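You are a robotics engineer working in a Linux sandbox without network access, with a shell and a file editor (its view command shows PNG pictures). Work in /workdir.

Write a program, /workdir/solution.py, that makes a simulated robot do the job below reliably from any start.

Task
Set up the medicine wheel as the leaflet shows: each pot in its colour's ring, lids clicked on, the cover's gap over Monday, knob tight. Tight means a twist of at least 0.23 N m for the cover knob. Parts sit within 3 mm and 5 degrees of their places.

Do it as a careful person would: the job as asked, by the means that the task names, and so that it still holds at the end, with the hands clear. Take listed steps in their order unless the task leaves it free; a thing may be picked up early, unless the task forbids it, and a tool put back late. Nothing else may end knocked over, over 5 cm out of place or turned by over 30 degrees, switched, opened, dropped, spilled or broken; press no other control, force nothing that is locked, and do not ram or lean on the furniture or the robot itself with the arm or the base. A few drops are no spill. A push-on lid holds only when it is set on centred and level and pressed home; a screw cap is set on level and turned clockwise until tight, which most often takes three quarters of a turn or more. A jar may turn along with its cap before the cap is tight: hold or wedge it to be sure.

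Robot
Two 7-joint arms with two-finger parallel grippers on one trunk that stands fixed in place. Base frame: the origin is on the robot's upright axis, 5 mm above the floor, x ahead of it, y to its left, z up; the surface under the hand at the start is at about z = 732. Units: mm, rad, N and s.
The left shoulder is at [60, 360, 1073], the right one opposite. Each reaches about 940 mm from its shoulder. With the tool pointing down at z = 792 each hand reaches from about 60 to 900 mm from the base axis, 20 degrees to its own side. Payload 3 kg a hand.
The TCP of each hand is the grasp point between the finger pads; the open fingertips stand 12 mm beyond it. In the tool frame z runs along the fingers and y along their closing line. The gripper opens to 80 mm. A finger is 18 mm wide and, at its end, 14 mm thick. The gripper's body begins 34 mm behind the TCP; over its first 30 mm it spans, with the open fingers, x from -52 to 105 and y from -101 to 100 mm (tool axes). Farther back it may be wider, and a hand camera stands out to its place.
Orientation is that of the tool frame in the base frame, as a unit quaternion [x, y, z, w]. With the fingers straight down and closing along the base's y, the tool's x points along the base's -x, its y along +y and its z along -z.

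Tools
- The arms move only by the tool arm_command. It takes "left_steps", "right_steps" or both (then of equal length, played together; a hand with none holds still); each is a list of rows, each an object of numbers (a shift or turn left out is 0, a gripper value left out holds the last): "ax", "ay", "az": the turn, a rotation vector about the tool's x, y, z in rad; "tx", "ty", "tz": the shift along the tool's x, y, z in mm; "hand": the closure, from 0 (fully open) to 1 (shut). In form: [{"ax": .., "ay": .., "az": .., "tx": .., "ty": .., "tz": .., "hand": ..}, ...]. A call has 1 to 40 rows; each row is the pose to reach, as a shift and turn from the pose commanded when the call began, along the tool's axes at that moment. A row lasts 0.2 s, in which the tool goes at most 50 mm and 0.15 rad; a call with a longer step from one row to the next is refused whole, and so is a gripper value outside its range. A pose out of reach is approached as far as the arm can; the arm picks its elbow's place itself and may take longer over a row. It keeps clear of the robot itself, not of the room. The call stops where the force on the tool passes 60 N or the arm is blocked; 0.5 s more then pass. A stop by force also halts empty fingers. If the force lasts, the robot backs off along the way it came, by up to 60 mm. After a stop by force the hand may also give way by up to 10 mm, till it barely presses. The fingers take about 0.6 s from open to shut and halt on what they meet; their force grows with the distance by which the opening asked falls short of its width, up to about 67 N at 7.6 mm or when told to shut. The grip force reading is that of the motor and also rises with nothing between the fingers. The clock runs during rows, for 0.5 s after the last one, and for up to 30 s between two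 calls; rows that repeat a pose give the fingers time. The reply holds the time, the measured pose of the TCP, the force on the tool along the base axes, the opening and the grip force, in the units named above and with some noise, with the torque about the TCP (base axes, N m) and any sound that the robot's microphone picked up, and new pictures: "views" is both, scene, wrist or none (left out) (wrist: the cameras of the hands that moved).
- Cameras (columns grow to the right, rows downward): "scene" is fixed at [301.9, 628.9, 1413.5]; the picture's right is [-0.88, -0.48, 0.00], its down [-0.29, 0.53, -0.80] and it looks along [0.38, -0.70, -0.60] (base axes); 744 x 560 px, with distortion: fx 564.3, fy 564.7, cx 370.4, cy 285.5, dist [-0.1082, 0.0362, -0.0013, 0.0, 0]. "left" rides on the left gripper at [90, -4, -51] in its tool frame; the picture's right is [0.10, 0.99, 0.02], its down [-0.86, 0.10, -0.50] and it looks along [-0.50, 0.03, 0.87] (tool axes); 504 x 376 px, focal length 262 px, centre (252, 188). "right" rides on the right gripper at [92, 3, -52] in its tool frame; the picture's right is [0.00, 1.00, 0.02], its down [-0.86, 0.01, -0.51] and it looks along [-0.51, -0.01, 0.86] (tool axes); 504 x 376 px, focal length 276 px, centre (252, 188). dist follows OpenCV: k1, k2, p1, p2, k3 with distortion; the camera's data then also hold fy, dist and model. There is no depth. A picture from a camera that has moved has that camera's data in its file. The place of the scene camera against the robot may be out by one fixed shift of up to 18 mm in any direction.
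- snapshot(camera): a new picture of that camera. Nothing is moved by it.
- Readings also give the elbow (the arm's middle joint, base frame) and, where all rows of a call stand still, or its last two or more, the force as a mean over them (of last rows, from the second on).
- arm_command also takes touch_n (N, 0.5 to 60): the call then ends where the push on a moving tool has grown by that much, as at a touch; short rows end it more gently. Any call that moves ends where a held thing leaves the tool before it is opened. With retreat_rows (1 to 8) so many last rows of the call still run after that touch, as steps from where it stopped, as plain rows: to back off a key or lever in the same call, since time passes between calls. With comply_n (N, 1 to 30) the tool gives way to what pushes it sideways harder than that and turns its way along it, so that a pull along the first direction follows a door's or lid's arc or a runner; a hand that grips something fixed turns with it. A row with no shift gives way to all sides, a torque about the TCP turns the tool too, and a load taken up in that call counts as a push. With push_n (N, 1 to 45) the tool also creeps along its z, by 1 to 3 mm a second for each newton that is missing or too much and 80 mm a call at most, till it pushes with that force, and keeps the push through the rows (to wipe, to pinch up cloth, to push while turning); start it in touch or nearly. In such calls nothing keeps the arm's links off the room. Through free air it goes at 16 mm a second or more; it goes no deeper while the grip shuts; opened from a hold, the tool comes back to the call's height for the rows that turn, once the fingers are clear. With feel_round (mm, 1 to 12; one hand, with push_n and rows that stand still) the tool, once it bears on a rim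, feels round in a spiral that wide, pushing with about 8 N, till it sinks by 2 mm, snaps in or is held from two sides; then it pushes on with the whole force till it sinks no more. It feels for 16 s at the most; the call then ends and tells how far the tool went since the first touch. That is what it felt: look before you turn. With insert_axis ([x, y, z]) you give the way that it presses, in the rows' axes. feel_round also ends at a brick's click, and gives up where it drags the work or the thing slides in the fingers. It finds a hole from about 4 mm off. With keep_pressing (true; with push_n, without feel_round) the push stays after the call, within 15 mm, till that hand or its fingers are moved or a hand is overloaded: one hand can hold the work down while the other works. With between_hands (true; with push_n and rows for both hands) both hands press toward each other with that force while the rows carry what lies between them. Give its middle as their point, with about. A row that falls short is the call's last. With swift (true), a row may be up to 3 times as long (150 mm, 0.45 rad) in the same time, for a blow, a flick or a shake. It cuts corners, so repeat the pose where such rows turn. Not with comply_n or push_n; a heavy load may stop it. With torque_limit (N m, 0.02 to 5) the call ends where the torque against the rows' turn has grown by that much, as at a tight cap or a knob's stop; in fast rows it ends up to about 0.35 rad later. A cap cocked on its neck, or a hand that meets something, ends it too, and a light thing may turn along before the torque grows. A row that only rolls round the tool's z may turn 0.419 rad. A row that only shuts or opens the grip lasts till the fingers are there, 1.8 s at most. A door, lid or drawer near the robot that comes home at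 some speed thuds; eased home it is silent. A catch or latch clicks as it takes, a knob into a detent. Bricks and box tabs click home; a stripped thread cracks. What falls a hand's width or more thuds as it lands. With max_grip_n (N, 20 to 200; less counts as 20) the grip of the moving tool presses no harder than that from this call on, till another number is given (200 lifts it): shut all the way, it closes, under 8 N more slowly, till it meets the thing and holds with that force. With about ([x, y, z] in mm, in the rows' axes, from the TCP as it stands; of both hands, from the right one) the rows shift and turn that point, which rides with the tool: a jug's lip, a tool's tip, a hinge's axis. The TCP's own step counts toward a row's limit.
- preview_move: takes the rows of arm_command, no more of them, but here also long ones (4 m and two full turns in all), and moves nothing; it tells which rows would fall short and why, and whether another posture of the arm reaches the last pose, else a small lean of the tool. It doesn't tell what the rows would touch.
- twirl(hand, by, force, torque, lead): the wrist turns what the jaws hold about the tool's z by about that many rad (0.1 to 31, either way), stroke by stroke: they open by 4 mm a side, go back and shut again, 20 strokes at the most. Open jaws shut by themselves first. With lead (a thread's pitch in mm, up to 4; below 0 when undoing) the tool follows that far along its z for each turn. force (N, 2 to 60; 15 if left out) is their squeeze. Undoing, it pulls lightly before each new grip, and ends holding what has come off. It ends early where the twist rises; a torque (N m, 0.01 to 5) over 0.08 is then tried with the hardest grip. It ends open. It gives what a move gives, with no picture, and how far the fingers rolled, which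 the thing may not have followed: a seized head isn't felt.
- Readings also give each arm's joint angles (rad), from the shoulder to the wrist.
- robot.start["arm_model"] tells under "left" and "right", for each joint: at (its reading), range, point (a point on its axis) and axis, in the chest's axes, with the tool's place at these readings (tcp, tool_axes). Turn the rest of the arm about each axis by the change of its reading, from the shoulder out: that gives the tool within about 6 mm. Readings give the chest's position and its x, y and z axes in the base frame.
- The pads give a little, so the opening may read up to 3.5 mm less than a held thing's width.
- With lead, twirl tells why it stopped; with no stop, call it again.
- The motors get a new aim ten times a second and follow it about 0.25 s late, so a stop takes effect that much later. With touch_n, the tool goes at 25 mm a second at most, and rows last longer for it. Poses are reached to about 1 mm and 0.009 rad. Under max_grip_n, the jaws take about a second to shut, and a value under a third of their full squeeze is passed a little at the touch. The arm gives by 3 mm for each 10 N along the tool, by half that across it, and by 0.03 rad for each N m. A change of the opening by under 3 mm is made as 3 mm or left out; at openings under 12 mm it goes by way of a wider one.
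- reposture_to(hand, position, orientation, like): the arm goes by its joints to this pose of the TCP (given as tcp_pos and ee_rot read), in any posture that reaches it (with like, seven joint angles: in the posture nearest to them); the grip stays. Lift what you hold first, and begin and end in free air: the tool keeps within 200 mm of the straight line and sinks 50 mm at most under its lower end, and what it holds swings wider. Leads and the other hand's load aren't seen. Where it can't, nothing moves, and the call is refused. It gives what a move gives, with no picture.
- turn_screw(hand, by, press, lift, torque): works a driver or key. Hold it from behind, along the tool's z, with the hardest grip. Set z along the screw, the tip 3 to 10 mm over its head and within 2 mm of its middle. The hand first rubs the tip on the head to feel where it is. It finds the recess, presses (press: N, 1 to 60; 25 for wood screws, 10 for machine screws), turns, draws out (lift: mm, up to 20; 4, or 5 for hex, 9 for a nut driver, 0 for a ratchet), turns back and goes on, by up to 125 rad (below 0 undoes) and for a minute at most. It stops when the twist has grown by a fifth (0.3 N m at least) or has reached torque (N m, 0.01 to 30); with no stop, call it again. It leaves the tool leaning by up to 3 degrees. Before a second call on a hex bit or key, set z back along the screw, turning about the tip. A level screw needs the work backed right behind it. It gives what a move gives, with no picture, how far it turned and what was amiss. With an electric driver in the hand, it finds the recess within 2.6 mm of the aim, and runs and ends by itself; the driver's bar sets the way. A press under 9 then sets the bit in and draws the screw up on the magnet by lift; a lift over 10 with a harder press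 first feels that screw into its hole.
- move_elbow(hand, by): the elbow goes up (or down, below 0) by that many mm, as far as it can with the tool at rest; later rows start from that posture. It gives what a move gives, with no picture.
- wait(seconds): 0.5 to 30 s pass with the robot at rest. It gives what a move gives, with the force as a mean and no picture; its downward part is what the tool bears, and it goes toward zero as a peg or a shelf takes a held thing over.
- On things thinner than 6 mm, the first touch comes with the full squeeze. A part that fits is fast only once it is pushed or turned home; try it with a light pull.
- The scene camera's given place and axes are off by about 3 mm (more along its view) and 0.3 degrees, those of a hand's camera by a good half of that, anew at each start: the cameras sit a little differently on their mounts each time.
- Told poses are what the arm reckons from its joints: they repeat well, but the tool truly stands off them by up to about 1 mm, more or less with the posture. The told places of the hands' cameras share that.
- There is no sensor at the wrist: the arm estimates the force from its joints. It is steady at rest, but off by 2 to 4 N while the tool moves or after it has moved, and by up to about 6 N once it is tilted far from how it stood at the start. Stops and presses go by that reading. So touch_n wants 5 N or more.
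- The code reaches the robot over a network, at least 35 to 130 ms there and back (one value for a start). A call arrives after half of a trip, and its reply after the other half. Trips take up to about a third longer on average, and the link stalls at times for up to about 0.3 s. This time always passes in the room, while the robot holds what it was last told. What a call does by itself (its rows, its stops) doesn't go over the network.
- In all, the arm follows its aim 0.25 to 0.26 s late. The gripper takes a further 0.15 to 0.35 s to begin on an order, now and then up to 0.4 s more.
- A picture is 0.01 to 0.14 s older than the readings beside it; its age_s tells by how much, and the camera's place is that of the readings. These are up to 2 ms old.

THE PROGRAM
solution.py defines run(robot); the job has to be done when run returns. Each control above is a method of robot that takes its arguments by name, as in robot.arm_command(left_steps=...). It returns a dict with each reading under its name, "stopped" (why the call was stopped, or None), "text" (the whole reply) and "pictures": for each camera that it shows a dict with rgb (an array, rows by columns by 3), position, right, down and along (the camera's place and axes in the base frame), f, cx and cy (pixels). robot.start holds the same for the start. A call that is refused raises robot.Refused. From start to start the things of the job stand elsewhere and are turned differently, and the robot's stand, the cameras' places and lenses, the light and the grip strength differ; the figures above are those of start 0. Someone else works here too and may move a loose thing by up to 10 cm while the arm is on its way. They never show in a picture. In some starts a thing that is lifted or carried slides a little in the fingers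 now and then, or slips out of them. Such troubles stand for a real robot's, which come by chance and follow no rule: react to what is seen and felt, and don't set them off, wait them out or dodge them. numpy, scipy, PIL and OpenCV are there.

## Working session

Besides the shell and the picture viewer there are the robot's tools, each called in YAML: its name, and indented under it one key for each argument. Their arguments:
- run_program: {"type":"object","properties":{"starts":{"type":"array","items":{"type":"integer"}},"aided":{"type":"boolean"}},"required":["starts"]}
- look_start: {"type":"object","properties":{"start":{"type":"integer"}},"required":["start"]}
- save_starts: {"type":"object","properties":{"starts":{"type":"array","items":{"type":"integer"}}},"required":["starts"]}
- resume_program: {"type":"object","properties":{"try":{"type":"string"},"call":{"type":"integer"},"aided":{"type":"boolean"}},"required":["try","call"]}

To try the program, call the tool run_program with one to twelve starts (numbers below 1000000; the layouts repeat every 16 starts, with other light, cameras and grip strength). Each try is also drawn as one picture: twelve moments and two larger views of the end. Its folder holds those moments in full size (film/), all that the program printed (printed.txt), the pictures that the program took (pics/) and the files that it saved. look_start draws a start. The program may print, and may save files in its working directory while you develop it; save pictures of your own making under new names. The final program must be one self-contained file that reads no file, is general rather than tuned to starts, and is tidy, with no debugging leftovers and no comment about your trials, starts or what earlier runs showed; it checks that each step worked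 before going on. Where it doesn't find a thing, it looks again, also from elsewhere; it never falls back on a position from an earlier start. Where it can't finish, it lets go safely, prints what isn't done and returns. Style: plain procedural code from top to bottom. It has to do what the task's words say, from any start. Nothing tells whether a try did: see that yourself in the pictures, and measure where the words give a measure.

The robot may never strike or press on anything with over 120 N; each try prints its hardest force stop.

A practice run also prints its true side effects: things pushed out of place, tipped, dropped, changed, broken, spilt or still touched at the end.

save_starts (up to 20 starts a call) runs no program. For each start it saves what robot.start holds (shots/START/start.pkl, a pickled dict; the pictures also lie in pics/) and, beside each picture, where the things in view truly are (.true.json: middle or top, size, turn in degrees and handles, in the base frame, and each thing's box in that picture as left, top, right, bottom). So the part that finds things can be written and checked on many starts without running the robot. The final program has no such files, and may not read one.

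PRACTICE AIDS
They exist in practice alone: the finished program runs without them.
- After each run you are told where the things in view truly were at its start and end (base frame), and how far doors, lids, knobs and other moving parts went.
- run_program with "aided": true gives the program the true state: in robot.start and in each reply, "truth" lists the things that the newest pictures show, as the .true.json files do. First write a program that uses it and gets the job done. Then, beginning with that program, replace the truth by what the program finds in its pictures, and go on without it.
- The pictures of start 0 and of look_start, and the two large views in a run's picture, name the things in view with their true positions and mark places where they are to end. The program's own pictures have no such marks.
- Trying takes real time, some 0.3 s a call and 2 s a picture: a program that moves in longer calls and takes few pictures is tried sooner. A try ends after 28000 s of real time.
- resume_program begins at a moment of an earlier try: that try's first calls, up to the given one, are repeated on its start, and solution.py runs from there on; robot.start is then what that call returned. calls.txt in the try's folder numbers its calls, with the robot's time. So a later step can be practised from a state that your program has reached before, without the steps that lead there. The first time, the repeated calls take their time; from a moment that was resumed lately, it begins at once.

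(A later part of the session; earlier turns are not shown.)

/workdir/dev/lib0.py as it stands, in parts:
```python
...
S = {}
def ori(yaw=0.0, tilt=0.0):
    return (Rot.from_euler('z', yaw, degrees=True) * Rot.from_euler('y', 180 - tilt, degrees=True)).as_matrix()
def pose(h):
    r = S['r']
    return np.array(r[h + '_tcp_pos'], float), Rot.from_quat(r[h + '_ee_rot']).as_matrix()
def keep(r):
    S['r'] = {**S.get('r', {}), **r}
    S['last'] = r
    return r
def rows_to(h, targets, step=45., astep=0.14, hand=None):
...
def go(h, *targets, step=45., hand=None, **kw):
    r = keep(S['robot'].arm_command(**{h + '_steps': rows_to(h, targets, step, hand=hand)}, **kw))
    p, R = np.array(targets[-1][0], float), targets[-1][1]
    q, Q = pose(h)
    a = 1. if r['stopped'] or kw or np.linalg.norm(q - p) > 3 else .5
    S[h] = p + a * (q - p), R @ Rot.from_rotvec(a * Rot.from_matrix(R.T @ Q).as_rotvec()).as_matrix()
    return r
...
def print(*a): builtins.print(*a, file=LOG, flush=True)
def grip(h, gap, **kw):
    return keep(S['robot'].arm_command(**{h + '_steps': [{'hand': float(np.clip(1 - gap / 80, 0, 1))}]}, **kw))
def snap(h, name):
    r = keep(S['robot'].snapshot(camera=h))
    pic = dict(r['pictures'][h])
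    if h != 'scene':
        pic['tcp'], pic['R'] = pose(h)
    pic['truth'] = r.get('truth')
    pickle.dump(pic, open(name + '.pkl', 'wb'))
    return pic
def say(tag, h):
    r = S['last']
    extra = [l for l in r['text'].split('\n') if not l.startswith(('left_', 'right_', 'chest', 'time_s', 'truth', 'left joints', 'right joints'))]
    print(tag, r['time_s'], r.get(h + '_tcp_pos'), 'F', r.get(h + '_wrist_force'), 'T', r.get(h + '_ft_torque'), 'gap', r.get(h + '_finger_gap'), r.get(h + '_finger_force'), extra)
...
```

```bash
cd /workdir; cd $(ls -d runs/* | tail -1); pwd; sed 's/the force on the tool changed by as much.*//; s/\.0\b//g; s/medicine wheel //; s/slotted //; s/thick //' log.txt | uniq| cut -c1-300
```

```text
/workdir/runs/006_start13
grip 240.5 [597.2, 20.3, 817.9] F [-0.5, 1.2, -1.1] T [-0.06, -0.09, -0.2] gap 32.8 51.8 []
turn 242.8 [597, 20.3, 817.2] F [-5.6, -4.1, 15] T [-0.29, -0.14, -0.26] gap 32.8 51.5 []
[('base', [597, 20, 769], -93, 0), ('cover', [601, 20, 787], -93, 0), ('washer', [597, 20, 799], -116, 0)]
turn 246 [596.9, 20.6, 816.7] F [-5.2, -0.8, 12.9] T [-0.66, -0.12, -0.16] gap 32.8 52 []
[('base', [597, 20, 769], -93, 0), ('cover', [601, 20, 787], -93, 0), ('washer', [597, 20, 799], -116, 0)]
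turn 248.4 [597, 20.6, 816.4] F [-9.7, -4.9, 20] T [-0.4, 0.18, -0.01] gap 32.8 51.4 []
[('base', [597, 20, 769], -93, 0), ('cover', [601, 20, 787], -93, 0), ('washer', [598, 20, 799], -116, 0)]
open 250 [596.9, 20.6, 816.4] F [0.4, 1.6, -0.7] T [-0.22, 0.01, -0.1] gap 49.8 0 []
grip 258 [597, 20.5, 807.8] F [-1.1, -1.2, -0.8] T [0.2, 0.03, -0.21] gap 35 52.3 []
turn 260.4 [597.3, 20.8, 807.3] F [-5.2, -2.4, 16.5] T [-0.49, -0.09, -0.23] gap 35 51.9 []
[('base', [597, 20, 769], -93, 0), ('cover', [601, 20, 787], -93, 0), ('washer', [598, 20, 799], -116, 0)]
turn 262.7 [597.7, 20.5, 806.7] F [-5.8, -5, 15.8] T [-0.45, -0.11, -0.06] gap 35 52 []
[('base', [597, 20, 769], -93, 0), ('cover', [602, 20, 787], -93, 0), ('washer', [598, 20, 799], -116, 0)]
turn 265.1 [597.3, 20.1, 806.3] F [-6.7, -3.6, 17.7] T [-0.15, 0.5, -0.14] gap 35 51.9 []
[('base', [597, 20, 769], -93, 0), ('cover', [602, 20, 787], -93, 0), ('washer', [598, 20, 799], -116, 0)]
open 266.7 [597.3, 20, 806.3] F [-0.7, 1.1, -0.3] T [0.11, -0.05, -0.12] gap 50 0.1 []
grip 274.6 [597.5, 20.3, 798.4] F [-1.2, 0.6, -2.4] T [0.14, -0.18, -0.23] gap 31.2 51.9 []
turn 277.4 [597.8, 21, 798.1] F [-4.6, -2.8, 14.8] T [-0.17, -0.03, -0.24] gap 31.2 51.2 []
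[('base', [597, 20, 769], -93, 0), ('cover', [599, 16, 787], -165, 0), ('washer', [598, 20, 799], 172, 0)]
turn 280.1 [598, 20.5, 798] F [-3, -2, 13.5] T [-0.21, 0.06, -0.23] gap 31.2 51.8 []
[('base', [598, 20, 769], -93, 0), ('cover', [595, 18, 787], 122, 1), ('washer', [598, 20, 799], 100, 1)]
turn 282.9 [597.6, 20.4, 797.7] F [-4, -4.6, 15.4] T [0.1, 0.28, -0.1] gap 31.2 51.8 []
[('base', [598, 20, 769], -93, 0), ('cover', [595, 23, 787], 50, 1), ('washer', [598, 20, 799], 27, 1)]
open 284.9 [597.5, 20.4, 797.8] F [0.2, -0.2, -0.5] T [0.21, -0.11, -0.18] gap 50.2 0 []
grip 292.8 [598, 20.9, 793.3] F [-0.1, 1.1, 7.1] T [-0.13, 0.1, -0.16] gap 31 52.2 []
turn 295.2 [598.1, 21, 793.1] F [-1.7, -3.5, 14.2] T [-0.03, 0.09, -0.25] gap 31 52 []
[('base', [598, 20, 769], -93, 0), ('cover', [599, 16, 787], -172, 0), ('washer', [597, 20, 799], 165, 0)]
turn 297.6 [598.1, 20.9, 792.9] F [-3.8, -3.3, 15.4] T [0.08, 0.07, -0.1] gap 31 51.6 []
[('base', [598, 20, 769], -93, 0), ('cover', [595, 19, 787], 116, 0), ('washer', [598, 20, 799], 93, 0)]
turn 299.9 [597.9, 20.8, 792.9] F [-3, -2.4, 15.4] T [-0.16, 0.09, -0.23] gap 31 51.7 []
[('base', [598, 20, 769], -93, 0), ('cover', [595, 23, 787], 44, 0), ('washer', [598, 20, 799], 21, 0)]
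open 301.5 [597.9, 20.7, 793.1] F [0.6, 0.7, -1.1] T [-0.01, -0.17, -0.16] gap 50 0.1 []
twirl 316.3 [597.8, 20.7, 792.9] F [-0.2, 0.8, -0.1] T [-0.07, -0.05, -0.04] gap 48.5 0 ['fingers rolled: 0.995', 'strokes: 1']
[('base', [598, 20, 769], -93, 0), ('cover', [597, 24, 787], 10, 0), ('washer', [598, 20, 799], -13, 0)]
```

```bash
cd /workdir; cat > dev/e4.py <<'E'
def run(robot):
    S['robot'] = robot; keep(robot.wait(seconds=0.5))
    h = 'right'
    def tr(*names):
        print([(t['name'], t['centre'], t['yaw'], t['tilt']) for t in S['last']['truth'] if any(n in t['name'] for n in names)])
    p = pose(h)[0]
    for k in range(5):
        t0 = time.time()
        go(h, (p, ori(40)), (p, ori(170)))
        grip(h, 0, max_grip_n=60); say('grip', h)
        for i in range(3):
            r = keep(robot.arm_command(right_steps=[{'az': .14 * k, 'tz': 6. * (i == 0)} for k in range(1, 11)], torque_limit=0.5)); say('turn', h)
            tr('knob', 'cover', 'washer', 'base')
            if r['stopped']: break
        if r['stopped']:
            for i in range(8):
                keep(robot.arm_command(right_steps=[{'az': .03}])); say('more', h); tr('knob', 'cover', 'washer', 'base')
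        else:
            keep(robot.arm_command(right_steps=[{'tz': -6}]))
        grip(h, 50); say('open', h)
        keep(robot.arm_command(right_steps=[{'tz': -2}])); say('up', h); S[h] = None
        snap(h, f'k{k}')
        print('real', time.time() - t0)
        if r['stopped']: break
    keep(robot.twirl(hand=h, by=1.0, force=30, torque=0.35, lead=1.5)); say('twirl', h); tr('knob', 'cover', 'washer', 'base')
E
cat dev/lib0.py dev/e4.py > solution.py
```

```text
(no output)
```

resume_program:
  try: "005_start13"
  call: 81
  aided: true

```text
start 13: the program ran to its end; ended at 346 s after 53 calls; force stops 0; side effects: the hand isn't clear of week washer; picture: runs/007_start13/film.png
truly, at the start (base frame, mm): medicine wheel base middle [596.0, 22.0, 769.0], turned -92.0 degrees; red pot middle [741.0, 48.0, 741.0], turned 124.0 degrees; orange pot middle [523.0, 227.0, 741.0], turned -78.0 degrees; yellow pot middle [706.0, 149.0, 741.0], turned -132.0 degrees; green pot middle [437.0, 234.0, 741.0], turned -13.0 degrees; blue pot middle [726.0, 344.0, 741.0], turned 109.0 degrees; purple pot middle [417.0, 27.0, 741.0], turned 111.0 degrees; pink pot middle [616.0, 205.0, 741.0], turned 37.0 degrees; centre sleeve middle [684.0, 231.0, 744.0], turned 22.0 degrees; slotted cover middle [740.0, -252.0, 732.0], turned -34.0 degrees; thick washer middle [555.0, -397.0, 728.0], turned -117.0 degrees; pot lid middle [353.0, -179.0, 729.0], turned -138.0 degrees; pot lid middle [454.0, -136.0, 729.0], turned -162.0 degrees; pot lid middle [312.0, -276.0, 729.0], turned 91.0 degrees; pot lid middle [572.0, -299.0, 729.0], turned 88.0 degrees; pot lid middle [466.0, -272.0, 729.0], turned 80.0 degrees
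truly, at the end (base frame, mm): medicine wheel base middle [597.0, 20.0, 769.0], turned -112.0 degrees; red pot middle [741.0, 48.0, 741.0], turned 124.0 degrees; orange pot middle [523.0, 227.0, 741.0], turned -78.0 degrees; yellow pot middle [706.0, 149.0, 741.0], turned -132.0 degrees; green pot middle [437.0, 234.0, 741.0], turned -13.0 degrees; blue pot middle [726.0, 344.0, 741.0], turned 109.0 degrees; purple pot middle [417.0, 27.0, 741.0], turned 111.0 degrees; pink pot middle [616.0, 205.0, 741.0], turned 37.0 degrees; slotted cover middle [601.0, 19.0, 787.0], turned -112.0 degrees; thick washer middle [597.0, 20.0, 799.0], turned -135.0 degrees; pot lid middle [353.0, -179.0, 729.0], turned -138.0 degrees; pot lid middle [454.0, -136.0, 729.0], turned -162.0 degrees; pot lid middle [312.0, -276.0, 729.0], turned 91.0 degrees; pot lid middle [572.0, -299.0, 729.0], turned 88.0 degrees; pot lid middle [466.0, -272.0, 729.0], turned 80.0 degrees; pot lid middle [583.0, 351.0, 729.0], turned -177.0 degrees
```

```bash
cd /workdir; cd $(ls -d runs/* | tail -1); pwd; sed 's/the force on the tool changed by as much.*//; s/\.0\b//g; s/medicine wheel //; s/slotted //; s/thick //' log.txt | uniq| cut -c1-300
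```

```text
/workdir/runs/007_start13
grip 241.2 [596.8, 20.5, 818] F [-0.2, 1.4, -2] T [-0.04, -0.08, -0.18] gap 34.8 51.9 []
turn 243.7 [597.1, 21, 817.3] F [-3.7, 0.3, 8.3] T [-0.15, -0.3, -0.16] gap 34.8 51.7 []
[('base', [597, 20, 769], -93, 0), ('cover', [601, 20, 787], -93, 0), ('washer', [597, 20, 799], -116, 0)]
turn 246.3 [597.4, 20.7, 816.8] F [-4.3, -0.9, 7.9] T [-0.63, -0.42, -0.12] gap 34.8 52.2 []
[('base', [597, 20, 769], -93, 0), ('cover', [601, 20, 787], -93, 0), ('washer', [597, 20, 799], -116, 0)]
turn 248.8 [597.1, 20, 816.4] F [1.1, 0.7, 6.4] T [-0.4, 0.8, -0.11] gap 34.8 51.7 []
[('base', [597, 20, 769], -93, 0), ('cover', [601, 20, 787], -93, 0), ('washer', [597, 20, 799], -116, 0)]
open 250.8 [596.9, 19.9, 818] F [0.7, 0.4, 0.1] T [0.02, 0.07, -0.26] gap 49.8 0.1 []
up 251.6 [597, 19.8, 820.3] F [1.1, 0.4, -0.7] T [0.18, 0, -0.19] gap 49.8 0.1 []
real 26.34128761291504
grip 260.1 [596.6, 20.6, 818.1] F [1.9, 0.4, -1.3] T [0.05, 0.04, -0.22] gap 34 52.2 []
turn 262.7 [597.2, 21.4, 817.4] F [-2.4, -1.1, 10.3] T [-0.14, 0, -0.05] gap 34 52.1 []
[('base', [597, 20, 769], -93, 0), ('cover', [601, 20, 787], -93, 0), ('washer', [597, 20, 799], -116, 0)]
turn 265.3 [597.8, 20.9, 817.2] F [-3.2, -2.3, 8.7] T [-0.08, -0.42, -0.27] gap 34 51.8 []
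[('base', [597, 20, 769], -93, 0), ('cover', [601, 20, 787], -93, 0), ('washer', [597, 20, 799], -116, 0)]
turn 267.9 [597.1, 20.2, 816.5] F [-1.6, -2.6, 8.2] T [-0.24, 0, -0.17] gap 34 52 []
[('base', [597, 20, 769], -93, 0), ('cover', [601, 20, 787], -93, 0), ('washer', [597, 20, 799], -116, 0)]
open 269.8 [596.4, 21.3, 817.6] F [1.2, 1.5, -1.2] T [-0.08, -0.02, -0.23] gap 50 0 []
up 270.6 [596.6, 21.3, 819.7] F [1.1, 2.1, -1.5] T [-0.28, -0.21, -0.11] gap 50 0.1 []
real 31.405002117156982
grip 279.4 [596.8, 20.2, 818.6] F [0.6, 1, -0.2] T [0.13, -0.05, -0.14] gap 33 52 []
turn 281.9 [597, 20.6, 818.1] F [-5.5, -4, 10.4] T [-0.01, -0.14, -0.1] gap 33 51.4 []
[('base', [597, 20, 769], -93, 0), ('cover', [601, 19, 787], -93, 0), ('washer', [597, 20, 799], -116, 0)]
turn 284.5 [597.5, 20.3, 817.6] F [-4.3, -3.6, 9] T [0, -0.01, -0.15] gap 33 51.7 []
[('base', [597, 20, 769], -93, 0), ('cover', [601, 19, 787], -93, 0), ('washer', [597, 20, 799], -116, 0)]
turn 287.1 [597.2, 19.9, 817.1] F [-3.7, -1, 8.4] T [-0.06, -0.09, -0.24] gap 33 52.2 []
[('base', [597, 20, 769], -93, 0), ('cover', [601, 19, 787], -93, 0), ('washer', [597, 20, 799], -116, 0)]
open 290.6 [597.1, 20, 818.3] F [-0.2, 1, -1.2] T [-0.03, -0.2, -0.19] gap 50 0.1 []
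up 291.3 [597.1, 20, 820.7] F [-0.2, 0.8, -2.2] T [-0.06, -0.27, -0.34] gap 50 0 []
real 31.87499237060547
grip 299.9 [597, 20.6, 817.4] F [1.8, 1.4, -0.9] T [-0.18, -0.02, -0.34] gap 34.8 52 []
turn 303.3 [597.5, 21.2, 816.9] F [-4.5, -3.5, 8.7] T [-0.04, -0.02, -0.15] gap 34.8 51.9 []
[('base', [597, 20, 769], -93, 0), ('cover', [601, 20, 787], -93, 0), ('washer', [597, 20, 799], -116, 0)]
turn 305.8 [598, 20.7, 816.4] F [-2.5, -2.6, 8.2] T [-0.11, -0.16, -0.32] gap 34.8 51.9 []
[('base', [598, 20, 769], -93, 0), ('cover', [601, 20, 787], -93, 0), ('washer', [597, 20, 799], -116, 0)]
turn 308.8 [597.3, 20.2, 816] F [-2.2, -3.3, 8.7] T [-0.2, 0.01, -0.16] gap 34.8 52.1 []
[('base', [598, 20, 769], -93, 0), ('cover', [601, 20, 787], -93, 0), ('washer', [598, 20, 799], -116, 0)]
open 310.6 [597.2, 20.3, 817.5] F [-0.7, 0.8, 0.1] T [-0.06, -0.11, -0.24] gap 49.8 0 []
up 311.3 [597.4, 20.3, 819.4] F [-0.7, 0.9, -0.3] T [-0.01, -0.08, -0.15] gap 49.8 0 []
real 29.706126928329468
grip 319.9 [596.9, 20.8, 818] F [-0.1, 1.4, -0.1] T [-0.15, -0.11, -0.04] gap 33.8 52 []
turn 322.4 [597.2, 21.3, 817.5] F [-4.2, -3, 8.9] T [-0.02, -0.12, -0.12] gap 33.8 51.6 []
[('base', [597, 20, 769], -93, 0), ('cover', [601, 20, 787], -93, 0), ('washer', [597, 20, 799], -116, 0)]
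turn 324.2 [597.1, 21.3, 817.4] F [-1, 1.4, -0.4] T [-0.61, -0.5, -0.39] gap 33.8 52 ['stopped in row 4 (right hand): the torque grew by the amount asked; the commanded pose is now the measured one']
[('base', [597, 20, 769], -92, 0), ('cover', [601, 20, 787], -92, 0), ('washer', [597, 20, 799], -115, 0)]
more 324.9 [597.5, 21.2, 817.4] F [0.5, 1, 0.1] T [-0.69, -0.65, -0.31] gap 33.8 52.5 []
[('base', [597, 20, 769], -93, 0), ('cover', [601, 20, 787], -93, 0), ('washer', [597, 20, 799], -116, 0)]
more 325.7 [597.4, 21.4, 817.3] F [-2.5, 1.9, 1] T [-0.13, -0.32, 0.18] gap 33.8 51.9 []
[('base', [597, 20, 769], -95, 0), ('cover', [601, 20, 787], -95, 0), ('washer', [597, 20, 799], -117, 0)]
more 326.6 [597.1, 21.7, 817.3] F [-2.8, 0.9, 0.9] T [-0.22, -0.22, 0.1] gap 33.8 51.4 []
[('base', [597, 21, 769], -96, 0), ('cover', [601, 20, 787], -96, 0), ('washer', [597, 21, 799], -119, 0)]
more 327.4 [597.3, 21.7, 817.3] F [0.1, 3.1, -1.9] T [-0.2, -0.14, -0.19] gap 33.8 51.4 []
[('base', [597, 21, 769], -98, 0), ('cover', [601, 20, 787], -98, 0), ('washer', [597, 21, 799], -120, 0)]
more 328.3 [597.6, 21, 817.2] F [-1.4, -0.6, 1.8] T [-0.05, -0.46, -0.26] gap 33.8 51.8 []
[('base', [597, 20, 769], -100, 0), ('cover', [601, 19, 787], -100, 0), ('washer', [597, 20, 799], -122, 0)]
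more 329.1 [597.8, 20.7, 817.2] F [-0.7, 0, 0.7] T [-0.58, -0.82, -0.17] gap 33.8 51.9 []
[('base', [598, 20, 769], -101, 0), ('cover', [601, 19, 787], -101, 0), ('washer', [598, 20, 799], -124, 0)]
more 329.8 [598, 20.9, 817.2] F [2.4, -1.1, -1.4] T [0.3, -0.32, -0.28] gap 33.8 52.5 []
[('base', [598, 20, 769], -103, 0), ('cover', [602, 19, 787], -103, 0), ('washer', [598, 20, 799], -125, 0)]
more 330.6 [597.2, 21, 817.2] F [-1.1, -2.6, 2.9] T [0.81, 0.52, 0.45] gap 33.8 52.3 []
[('base', [597, 20, 769], -104, 0), ('cover', [601, 19, 787], -104, 0), ('washer', [597, 20, 799], -127, 0)]
open 331.8 [597.1, 21.1, 817.2] F [0.3, -0.2, -0.9] T [0.29, -0.06, -0.21] gap 49.8 0.2 []
up 332.5 [597.2, 20.9, 819.6] F [0.2, -0.2, -2.1] T [0.26, 0, -0.13] gap 49.8 0.2 []
real 28.327696084976196
twirl 346.1 [597.1, 20.8, 819.1] F [0.5, 0, -1] T [-0.05, 0.01, -0.39] gap 51.8 0 ['fingers rolled: 0.017', 'strokes: 2', 'stopped: the twist at the wrist rose to the torque asked for']
[('base', [597, 20, 769], -112, 0), ('cover', [601, 19, 787], -112, 0), ('washer', [597, 20, 799], -135, 0)]
```

```bash
cd /workdir
cat > dev/e5.py <<'E'
def both(tl, tr_):
    a, b = rows_to('left', [tl]), rows_to('right', [tr_])
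    n = max(len(a), len(b))
    keep(S['robot'].arm_command(left_steps=a + a[-1:] * (n - len(a)), right_steps=b + b[-1:] * (n - len(b))))
def run(robot):
    S['robot'] = robot; keep(robot.start)
    t0 = time.time()
    pickle.dump(robot.start, open('start.pkl', 'wb'))
    T = {}; Q = []
    def shot(h, name):
        p = snap(h, name)
        if h != 'scene': Q.append((h, *pose(h), S['r'][h + '_joint angles']))
        for t in p['truth']: T[t['name'], tuple(t['centre'])] = t
    z = (pose('left')[0][2] + pose('right')[0][2]) / 2 + 80
    both(([*pose('left')[0][:2], z], ori()), ([*pose('right')[0][:2], z], ori()))
    for k, (x, y, t) in enumerate([(640, 0, 0), (620, 270, 0), (360, 270, -12), (340, 0, -12), (360, -270, -12), (620, -270, 0)]):
        both(([x, y + 290, z], ori(0, t)), ([x, y - 290, z], ori(0, t)))
        shot('left', f'sl{k}'); shot('right', f'sr{k}')
        if k == 3: shot('scene', 'scene')
    park = {'left': ([400, 450, z], ori()), 'right': ([400, -450, z], ori())}
    both(park['left'], park['right'])
    b = [t for t in T.values() if 'base' in t['name']][0]
    B, zt = np.array(b['centre'][:2]), b['foot_top_z'][0]
    for h, sg in (('left', 1), ('right', -1)):
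        sh = np.array([60, 360. * sg]); d = B - sh; D = np.linalg.norm(d); az = np.degrees(np.arctan2(d[1], d[0]))
        C = sh + d / D * min(D, 740)
        go(h, ([*(C - d / D * 60), z - 40], ori(az)))
        for k, (y, hh, back) in enumerate([(0, 220, 50), (80 * sg, 135, 15), (0, 125, 15), (-110 * sg, 135, 15)]):
            u = np.array([np.cos(np.radians(az + y)), np.sin(np.radians(az + y))])
            go(h, ([*(C - back * u), zt + hh], ori(az + y))); shot(h, f'c{h[0]}{k}')
        go(h, ([*C, zt + 150], ori(az)))
        seen = {}
        for t in list(T.values()):
            kind = [w for w in ('lid', 'knob', 'washer', 'sleeve', 'slotted', ' pot') if w in t['name']]
            P = np.array(t['centre'][:2]); d = P - sh; D = np.linalg.norm(d)
            if not kind or P[1] * sg < 0 or seen.get(kind[0]): continue
            seen[kind[0]] = 1
            a = np.degrees(np.arctan2(d[1], d[0]))
            R = ori(a, 20 if D > 780 else 0)
            go(h, ([*P, zt + 150], R), ([*P, t['foot_top_z'][1] + 60], R)); say(kind[0], h)
            shot(h, f'h{h[0]}_{kind[0].strip()}')
            go(h, ([*P, zt + 150], R))
        go(h, ([*(sh + (pose(h)[0][:2] - sh) * .9), z - 50], ori()), park[h])
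    pickle.dump((list(T.values()), Q), open('truth.pkl', 'wb'))
    print('real', time.time() - t0)
E
cat dev/lib0.py dev/e5.py > solution.py
```

```text
(no output)
```

run_program:
  starts: [16,17,18,19,20,21,22,23]
  aided: true

```text
start 16: the program ran to its end; ended at 81 s after 61 calls; force stops 0; side effects: none; picture: runs/008_start16/film.png
truly, at the start (base frame, mm): medicine wheel base middle [716.0, -70.0, 776.0], turned -164.0 degrees; red pot middle [549.0, 131.0, 749.0], turned 94.0 degrees; orange pot middle [857.0, 265.0, 749.0], turned 15.0 degrees; yellow pot middle [757.0, 128.0, 749.0], turned 23.0 degrees; green pot middle [609.0, 289.0, 749.0], turned -124.0 degrees; blue pot middle [643.0, 160.0, 749.0], turned -118.0 degrees; purple pot middle [729.0, 191.0, 749.0], turned -26.0 degrees; pink pot middle [472.0, -113.0, 749.0], turned -123.0 degrees; centre sleeve middle [583.0, -23.0, 752.0], turned 19.0 degrees; slotted cover middle [737.0, -322.0, 741.0], turned 80.0 degrees; thick washer middle [462.0, -287.0, 736.0], turned -85.0 degrees; pot lid middle [553.0, -333.0, 738.0], turned 5.0 degrees; pot lid middle [857.0, -504.0, 738.0], turned 59.0 degrees; pot lid middle [624.0, -557.0, 738.0], turned -146.0 degrees; pot lid middle [559.0, -418.0, 738.0], turned -94.0 degrees; pot lid middle [580.0, -275.0, 738.0], turned 29.0 degrees
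truly, at the end (base frame, mm): medicine wheel base middle [717.0, -70.0, 776.0], turned -164.0 degrees; red pot middle [549.0, 131.0, 749.0], turned 94.0 degrees; orange pot middle [857.0, 265.0, 749.0], turned 15.0 degrees; yellow pot middle [757.0, 128.0, 749.0], turned 23.0 degrees; green pot middle [609.0, 289.0, 749.0], turned -124.0 degrees; blue pot middle [643.0, 160.0, 749.0], turned -118.0 degrees; purple pot middle [729.0, 191.0, 749.0], turned -26.0 degrees; pink pot middle [472.0, -113.0, 749.0], turned -123.0 degrees; centre sleeve middle [583.0, -23.0, 752.0], turned 19.0 degrees; slotted cover middle [737.0, -322.0, 741.0], turned 80.0 degrees; thick washer middle [462.0, -287.0, 736.0], turned -85.0 degrees; pot lid middle [553.0, -333.0, 738.0], turned 5.0 degrees; pot lid middle [857.0, -504.0, 738.0], turned 59.0 degrees; pot lid middle [624.0, -557.0, 738.0], turned -146.0 degrees; pot lid middle [559.0, -418.0, 738.0], turned -94.0 degrees; pot lid middle [580.0, -275.0, 738.0], turned 29.0 degrees

start 17: the program ran to its end; ended at 86 s after 64 calls; force stops 0; side effects: none; picture: runs/008_start17/film.png
truly, at the start (base frame, mm): medicine wheel base middle [625.0, 78.0, 749.0], turned 93.0 degrees; red pot middle [506.0, -40.0, 719.0], turned 89.0 degrees; orange pot middle [613.0, 358.0, 719.0], turned 150.0 degrees; yellow pot middle [435.0, 263.0, 719.0], turned -15.0 degrees; green pot middle [455.0, 309.0, 719.0], turned 56.0 degrees; blue pot middle [377.0, 229.0, 719.0], turned -11.0 degrees; purple pot middle [584.0, 267.0, 719.0], turned 130.0 degrees; pink pot middle [406.0, 122.0, 719.0], turned 24.0 degrees; centre sleeve middle [722.0, 263.0, 722.0], turned 5.0 degrees; slotted cover middle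 [789.0, -228.0, 710.0], turned 74.0 degrees; thick washer middle [397.0, -12.0, 705.0], turned -107.0 degrees; pot lid middle [474.0, 158.0, 707.0], turned -66.0 degrees; pot lid middle [703.0, 431.0, 707.0], turned 157.0 degrees; pot lid middle [625.0, -366.0, 707.0], turned -96.0 degrees; pot lid middle [420.0, -330.0, 707.0], turned 108.0 degrees; pot lid middle [508.0, -104.0, 707.0], turned 175.0 degrees
truly, at the end (base frame, mm): medicine wheel base middle [625.0, 78.0, 749.0], turned 93.0 degrees; red pot middle [506.0, -40.0, 719.0], turned 89.0 degrees; orange pot middle [613.0, 358.0, 719.0], turned 150.0 degrees; yellow pot middle [435.0, 263.0, 719.0], turned -15.0 degrees; green pot middle [455.0, 309.0, 719.0], turned 56.0 degrees; blue pot middle [377.0, 229.0, 719.0], turned -11.0 degrees; purple pot middle [584.0, 267.0, 719.0], turned 130.0 degrees; pink pot middle [406.0, 122.0, 719.0], turned 24.0 degrees; centre sleeve middle [722.0, 263.0, 722.0], turned 5.0 degrees; slotted cover middle [789.0, -228.0, 710.0], turned 74.0 degrees; thick washer middle [397.0, -12.0, 705.0], turned -107.0 degrees; pot lid middle [474.0, 158.0, 707.0], turned -66.0 degrees; pot lid middle [703.0, 431.0, 707.0], turned 157.0 degrees; pot lid middle [625.0, -366.0, 707.0], turned -96.0 degrees; pot lid middle [420.0, -330.0, 707.0], turned 108.0 degrees; pot lid middle [508.0, -104.0, 707.0], turned 175.0 degrees

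start 18: the program ran to its end; ended at 83 s after 58 calls; force stops 0; side effects: none; picture: runs/008_start18/film.png
truly, at the start (base frame, mm): medicine wheel base middle [708.0, -114.0, 857.0], turned -110.0 degrees; red pot middle [856.0, 89.0, 828.0], turned -66.0 degrees; orange pot middle [766.0, 210.0, 828.0], turned -126.0 degrees; yellow pot middle [838.0, 205.0, 828.0], turned -90.0 degrees; green pot middle [484.0, 169.0, 828.0], turned -84.0 degrees; blue pot middle [510.0, 229.0, 828.0], turned -145.0 degrees; purple pot middle [752.0, 114.0, 828.0], turned 71.0 degrees; pink pot middle [655.0, 118.0, 828.0], turned -12.0 degrees; centre sleeve middle [458.0, 106.0, 831.0], turned 42.0 degrees; slotted cover middle [834.0, -382.0, 819.0], turned -3.0 degrees; thick washer middle [659.0, -387.0, 814.0], turned 78.0 degrees; pot lid middle [515.0, -24.0, 816.0], turned 73.0 degrees; pot lid middle [394.0, -253.0, 816.0], turned 82.0 degrees; pot lid middle [550.0, -509.0, 816.0], turned -156.0 degrees; pot lid middle [533.0, -347.0, 816.0], turned -23.0 degrees; pot lid middle [546.0, -265.0, 816.0], turned -175.0 degrees
truly, at the end (base frame, mm): medicine wheel base middle [708.0, -114.0, 857.0], turned -110.0 degrees; red pot middle [856.0, 89.0, 828.0], turned -66.0 degrees; orange pot middle [766.0, 210.0, 828.0], turned -126.0 degrees; yellow pot middle [838.0, 205.0, 828.0], turned -90.0 degrees; green pot middle [484.0, 169.0, 828.0], turned -84.0 degrees; blue pot middle [510.0, 229.0, 828.0], turned -145.0 degrees; purple pot middle [752.0, 114.0, 828.0], turned 71.0 degrees; pink pot middle [655.0, 118.0, 828.0], turned -12.0 degrees; centre sleeve middle [458.0, 106.0, 831.0], turned 42.0 degrees; slotted cover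 middle [834.0, -382.0, 819.0], turned -3.0 degrees; thick washer middle [659.0, -387.0, 814.0], turned 78.0 degrees; pot lid middle [515.0, -24.0, 816.0], turned 73.0 degrees; pot lid middle [394.0, -253.0, 816.0], turned 82.0 degrees; pot lid middle [550.0, -509.0, 816.0], turned -156.0 degrees; pot lid middle [533.0, -347.0, 816.0], turned -23.0 degrees; pot lid middle [546.0, -265.0, 816.0], turned -175.0 degrees

start 19: the program ran to its end; ended at 87 s after 64 calls; force stops 0; side effects: none; picture: runs/008_start19/film.png
truly, at the start (base frame, mm): medicine wheel base middle [551.0, -21.0, 810.0], turned -163.0 degrees; red pot middle [540.0, 276.0, 781.0], turned -143.0 degrees; orange pot middle [627.0, 147.0, 781.0], turned -32.0 degrees; yellow pot middle [815.0, -151.0, 781.0], turned -41.0 degrees; green pot middle [658.0, 329.0, 781.0], turned 119.0 degrees; blue pot middle [797.0, -38.0, 781.0], turned -102.0 degrees; purple pot middle [717.0, -26.0, 781.0], turned -5.0 degrees; pink pot middle [689.0, 172.0, 781.0], turned 67.0 degrees; centre sleeve middle [735.0, 195.0, 785.0], turned 89.0 degrees; slotted cover middle [776.0, -345.0, 773.0], turned -84.0 degrees; thick washer middle [586.0, -342.0, 768.0], turned -94.0 degrees; pot lid middle [522.0, -237.0, 770.0], turned 171.0 degrees; pot lid middle [845.0, -243.0, 770.0], turned 50.0 degrees; pot lid middle [748.0, -131.0, 770.0], turned 23.0 degrees; pot lid middle [604.0, -265.0, 770.0], turned 158.0 degrees; pot lid middle [809.0, 103.0, 770.0], turned -142.0 degrees
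truly, at the end (base frame, mm): medicine wheel base middle [551.0, -21.0, 810.0], turned -163.0 degrees; red pot middle [540.0, 276.0, 781.0], turned -143.0 degrees; orange pot middle [627.0, 147.0, 781.0], turned -32.0 degrees; yellow pot middle [815.0, -151.0, 781.0], turned -41.0 degrees; green pot middle [658.0, 329.0, 781.0], turned 119.0 degrees; blue pot middle [797.0, -38.0, 781.0], turned -102.0 degrees; purple pot middle [717.0, -26.0, 781.0], turned -5.0 degrees; pink pot middle [689.0, 172.0, 781.0], turned 67.0 degrees; centre sleeve middle [735.0, 195.0, 785.0], turned 89.0 degrees; slotted cover middle [776.0, -345.0, 773.0], turned -84.0 degrees; thick washer middle [586.0, -342.0, 768.0], turned -94.0 degrees; pot lid middle [522.0, -237.0, 770.0], turned 171.0 degrees; pot lid middle [845.0, -243.0, 770.0], turned 50.0 degrees; pot lid middle [748.0, -131.0, 770.0], turned 23.0 degrees; pot lid middle [604.0, -265.0, 770.0], turned 158.0 degrees; pot lid middle [809.0, 103.0, 770.0], turned -142.0 degrees

start 20: the program ran to its end; ended at 83 s after 61 calls; force stops 0; side effects: none; picture: runs/008_start20/film.png
truly, at the start (base frame, mm): medicine wheel base middle [440.0, -24.0, 829.0], turned -172.0 degrees; red pot middle [721.0, 105.0, 798.0], turned -40.0 degrees; orange pot middle [720.0, 219.0, 798.0], turned 26.0 degrees; yellow pot middle [529.0, 316.0, 798.0], turned 38.0 degrees; green pot middle [623.0, 35.0, 798.0], turned 62.0 degrees; blue pot middle [502.0, 182.0, 798.0], turned -24.0 degrees; purple pot middle [676.0, 260.0, 798.0], turned -157.0 degrees; pink pot middle [746.0, 278.0, 798.0], turned 36.0 degrees; centre sleeve middle [716.0, 410.0, 802.0], turned 109.0 degrees; slotted cover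 middle [862.0, -356.0, 789.0], turned 126.0 degrees; thick washer middle [700.0, -330.0, 784.0], turned -75.0 degrees; pot lid middle [798.0, 42.0, 786.0], turned -27.0 degrees; pot lid middle [532.0, -348.0, 786.0], turned 94.0 degrees; pot lid middle [724.0, -59.0, 786.0], turned 30.0 degrees; pot lid middle [638.0, 219.0, 786.0], turned -72.0 degrees; pot lid middle [660.0, -374.0, 786.0], turned -83.0 degrees
truly, at the end (base frame, mm): medicine wheel base middle [440.0, -24.0, 829.0], turned -172.0 degrees; red pot middle [721.0, 105.0, 798.0], turned -40.0 degrees; orange pot middle [720.0, 219.0, 798.0], turned 26.0 degrees; yellow pot middle [529.0, 316.0, 798.0], turned 38.0 degrees; blue pot middle [502.0, 182.0, 798.0], turned -24.0 degrees; purple pot middle [676.0, 260.0, 798.0], turned -157.0 degrees; pink pot middle [746.0, 278.0, 798.0], turned 36.0 degrees; centre sleeve middle [716.0, 410.0, 802.0], turned 109.0 degrees; slotted cover middle [862.0, -356.0, 789.0], turned 126.0 degrees; thick washer middle [700.0, -330.0, 784.0], turned -75.0 degrees; pot lid middle [798.0, 42.0, 786.0], turned -27.0 degrees; pot lid middle [532.0, -348.0, 786.0], turned 94.0 degrees; pot lid middle [724.0, -59.0, 786.0], turned 30.0 degrees; pot lid middle [638.0, 219.0, 786.0], turned -72.0 degrees; pot lid middle [660.0, -374.0, 786.0], turned -83.0 degrees; pot lid middle [601.0, -165.0, 786.0], turned -54.0 degrees

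start 21: the program ran to its end; ended at 83 s after 61 calls; force stops 0; side effects: none; picture: runs/008_start21/film.png
truly, at the start (base frame, mm): medicine wheel base middle [752.0, 50.0, 785.0], turned -93.0 degrees; red pot middle [859.0, 431.0, 757.0], turned -129.0 degrees; orange pot middle [890.0, 333.0, 757.0], turned 148.0 degrees; yellow pot middle [538.0, 135.0, 757.0], turned 58.0 degrees; green pot middle [901.0, 234.0, 757.0], turned -120.0 degrees; blue pot middle [635.0, 334.0, 757.0], turned 38.0 degrees; purple pot middle [744.0, 198.0, 757.0], turned 21.0 degrees; pink pot middle [782.0, 335.0, 757.0], turned -4.0 degrees; centre sleeve middle [581.0, 80.0, 760.0], turned -108.0 degrees; slotted cover middle [875.0, -257.0, 749.0], turned -107.0 degrees; thick washer middle [685.0, -424.0, 744.0], turned 86.0 degrees; pot lid middle [434.0, -284.0, 746.0], turned -63.0 degrees; pot lid middle [500.0, -220.0, 746.0], turned 71.0 degrees; pot lid middle [819.0, 231.0, 746.0], turned 77.0 degrees; pot lid middle [540.0, -315.0, 746.0], turned -33.0 degrees; pot lid middle [535.0, 17.0, 746.0], turned -95.0 degrees
truly, at the end (base frame, mm): medicine wheel base middle [752.0, 50.0, 785.0], turned -93.0 degrees; red pot middle [859.0, 431.0, 757.0], turned -129.0 degrees; orange pot middle [890.0, 333.0, 757.0], turned 148.0 degrees; yellow pot middle [538.0, 135.0, 757.0], turned 58.0 degrees; green pot middle [901.0, 234.0, 757.0], turned -120.0 degrees; blue pot middle [635.0, 334.0, 757.0], turned 38.0 degrees; purple pot middle [744.0, 198.0, 757.0], turned 21.0 degrees; pink pot middle [782.0, 335.0, 757.0], turned -4.0 degrees; centre sleeve middle [581.0, 80.0, 760.0], turned -108.0 degrees; slotted cover middle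 [875.0, -257.0, 749.0], turned -107.0 degrees; thick washer middle [685.0, -424.0, 744.0], turned 86.0 degrees; pot lid middle [434.0, -284.0, 746.0], turned -63.0 degrees; pot lid middle [500.0, -220.0, 746.0], turned 71.0 degrees; pot lid middle [819.0, 231.0, 746.0], turned 77.0 degrees; pot lid middle [540.0, -315.0, 746.0], turned -33.0 degrees; pot lid middle [571.0, -166.0, 746.0], turned 106.0 degrees

start 22: the program ran to its end; ended at 83 s after 58 calls; force stops 0; side effects: none; picture: runs/008_start22/film.png
truly, at the start (base frame, mm): medicine wheel base middle [656.0, 16.0, 800.0], turned -80.0 degrees; red pot middle [766.0, 322.0, 773.0], turned -17.0 degrees; orange pot middle [715.0, 204.0, 773.0], turned -164.0 degrees; yellow pot middle [632.0, 246.0, 773.0], turned -46.0 degrees; green pot middle [796.0, 260.0, 773.0], turned 38.0 degrees; blue pot middle [692.0, 386.0, 773.0], turned -88.0 degrees; purple pot middle [444.0, 26.0, 773.0], turned 153.0 degrees; pink pot middle [465.0, 78.0, 773.0], turned 49.0 degrees; centre sleeve middle [480.0, 204.0, 776.0], turned 30.0 degrees; slotted cover middle [866.0, -233.0, 765.0], turned -80.0 degrees; thick washer middle [624.0, -141.0, 760.0], turned -89.0 degrees; pot lid middle [613.0, -279.0, 762.0], turned -2.0 degrees; pot lid middle [469.0, -116.0, 762.0], turned 28.0 degrees; pot lid middle [716.0, -149.0, 762.0], turned -96.0 degrees; pot lid middle [460.0, -273.0, 762.0], turned -8.0 degrees; pot lid middle [796.0, -59.0, 762.0], turned 87.0 degrees
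truly, at the end (base frame, mm): medicine wheel base middle [656.0, 16.0, 800.0], turned -80.0 degrees; red pot middle [766.0, 322.0, 773.0], turned -17.0 degrees; orange pot middle [715.0, 204.0, 773.0], turned -164.0 degrees; yellow pot middle [632.0, 246.0, 773.0], turned -46.0 degrees; green pot middle [796.0, 260.0, 773.0], turned 38.0 degrees; blue pot middle [692.0, 386.0, 773.0], turned -88.0 degrees; purple pot middle [444.0, 26.0, 773.0], turned 153.0 degrees; pink pot middle [465.0, 78.0, 773.0], turned 49.0 degrees; centre sleeve middle [480.0, 204.0, 776.0], turned 30.0 degrees; slotted cover middle [866.0, -233.0, 765.0], turned -80.0 degrees; thick washer middle [624.0, -141.0, 760.0], turned -89.0 degrees; pot lid middle [613.0, -279.0, 762.0], turned -2.0 degrees; pot lid middle [469.0, -116.0, 762.0], turned 28.0 degrees; pot lid middle [716.0, -149.0, 762.0], turned -96.0 degrees; pot lid middle [460.0, -273.0, 762.0], turned -8.0 degrees; pot lid middle [796.0, -59.0, 762.0], turned 87.0 degrees

start 23: the program ran to its end; ended at 85 s after 64 calls; force stops 0; side effects: none; picture: runs/008_start23/film.png
truly, at the start (base frame, mm): medicine wheel base middle [601.0, -138.0, 697.0], turned 57.0 degrees; red pot middle [541.0, 118.0, 671.0], turned -100.0 degrees; orange pot middle [806.0, -47.0, 671.0], turned -72.0 degrees; yellow pot middle [547.0, 35.0, 671.0], turned -17.0 degrees; green pot middle [809.0, -114.0, 671.0], turned -95.0 degrees; blue pot middle [729.0, 265.0, 671.0], turned -90.0 degrees; purple pot middle [769.0, 184.0, 671.0], turned 117.0 degrees; pink pot middle [720.0, 88.0, 671.0], turned -92.0 degrees; centre sleeve middle [560.0, 230.0, 674.0], turned 115.0 degrees; slotted cover middle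 [885.0, -416.0, 663.0], turned -105.0 degrees; thick washer middle [570.0, -483.0, 659.0], turned 130.0 degrees; pot lid middle [489.0, -303.0, 661.0], turned 88.0 degrees; pot lid middle [418.0, -501.0, 661.0], turned 39.0 degrees; pot lid middle [480.0, -428.0, 661.0], turned -22.0 degrees; pot lid middle [807.0, 127.0, 661.0], turned 174.0 degrees; pot lid middle [620.0, -523.0, 661.0], turned -115.0 degrees
truly, at the end (base frame, mm): medicine wheel base middle [601.0, -138.0, 697.0], turned 57.0 degrees; red pot middle [541.0, 118.0, 671.0], turned -100.0 degrees; orange pot middle [806.0, -47.0, 671.0], turned -72.0 degrees; yellow pot middle [547.0, 35.0, 671.0], turned -17.0 degrees; green pot middle [809.0, -114.0, 671.0], turned -95.0 degrees; blue pot middle [729.0, 265.0, 671.0], turned -90.0 degrees; purple pot middle [769.0, 184.0, 671.0], turned 117.0 degrees; pink pot middle [720.0, 88.0, 671.0], turned -92.0 degrees; centre sleeve middle [560.0, 230.0, 674.0], turned 115.0 degrees; slotted cover middle [885.0, -416.0, 663.0], turned -105.0 degrees; thick washer middle [570.0, -483.0, 659.0], turned 130.0 degrees; pot lid middle [489.0, -303.0, 661.0], turned 88.0 degrees; pot lid middle [418.0, -501.0, 661.0], turned 39.0 degrees; pot lid middle [480.0, -428.0, 661.0], turned -22.0 degrees; pot lid middle [807.0, 127.0, 661.0], turned 174.0 degrees; pot lid middle [620.0, -523.0, 661.0], turned -115.0 degrees
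```

```bash
cd /workdir; grep -h -e real -e stopped runs/*start{16,17,18,19,20,21,22,23}/log.txt | cut -c1-250
```

```text
real 59.89829778671265
real 64.9208767414093
real 60.0522894859314
real 63.16166162490845
real 60.188061475753784
real 62.622448205947876
real 57.27079391479492
real 64.16619944572449
```

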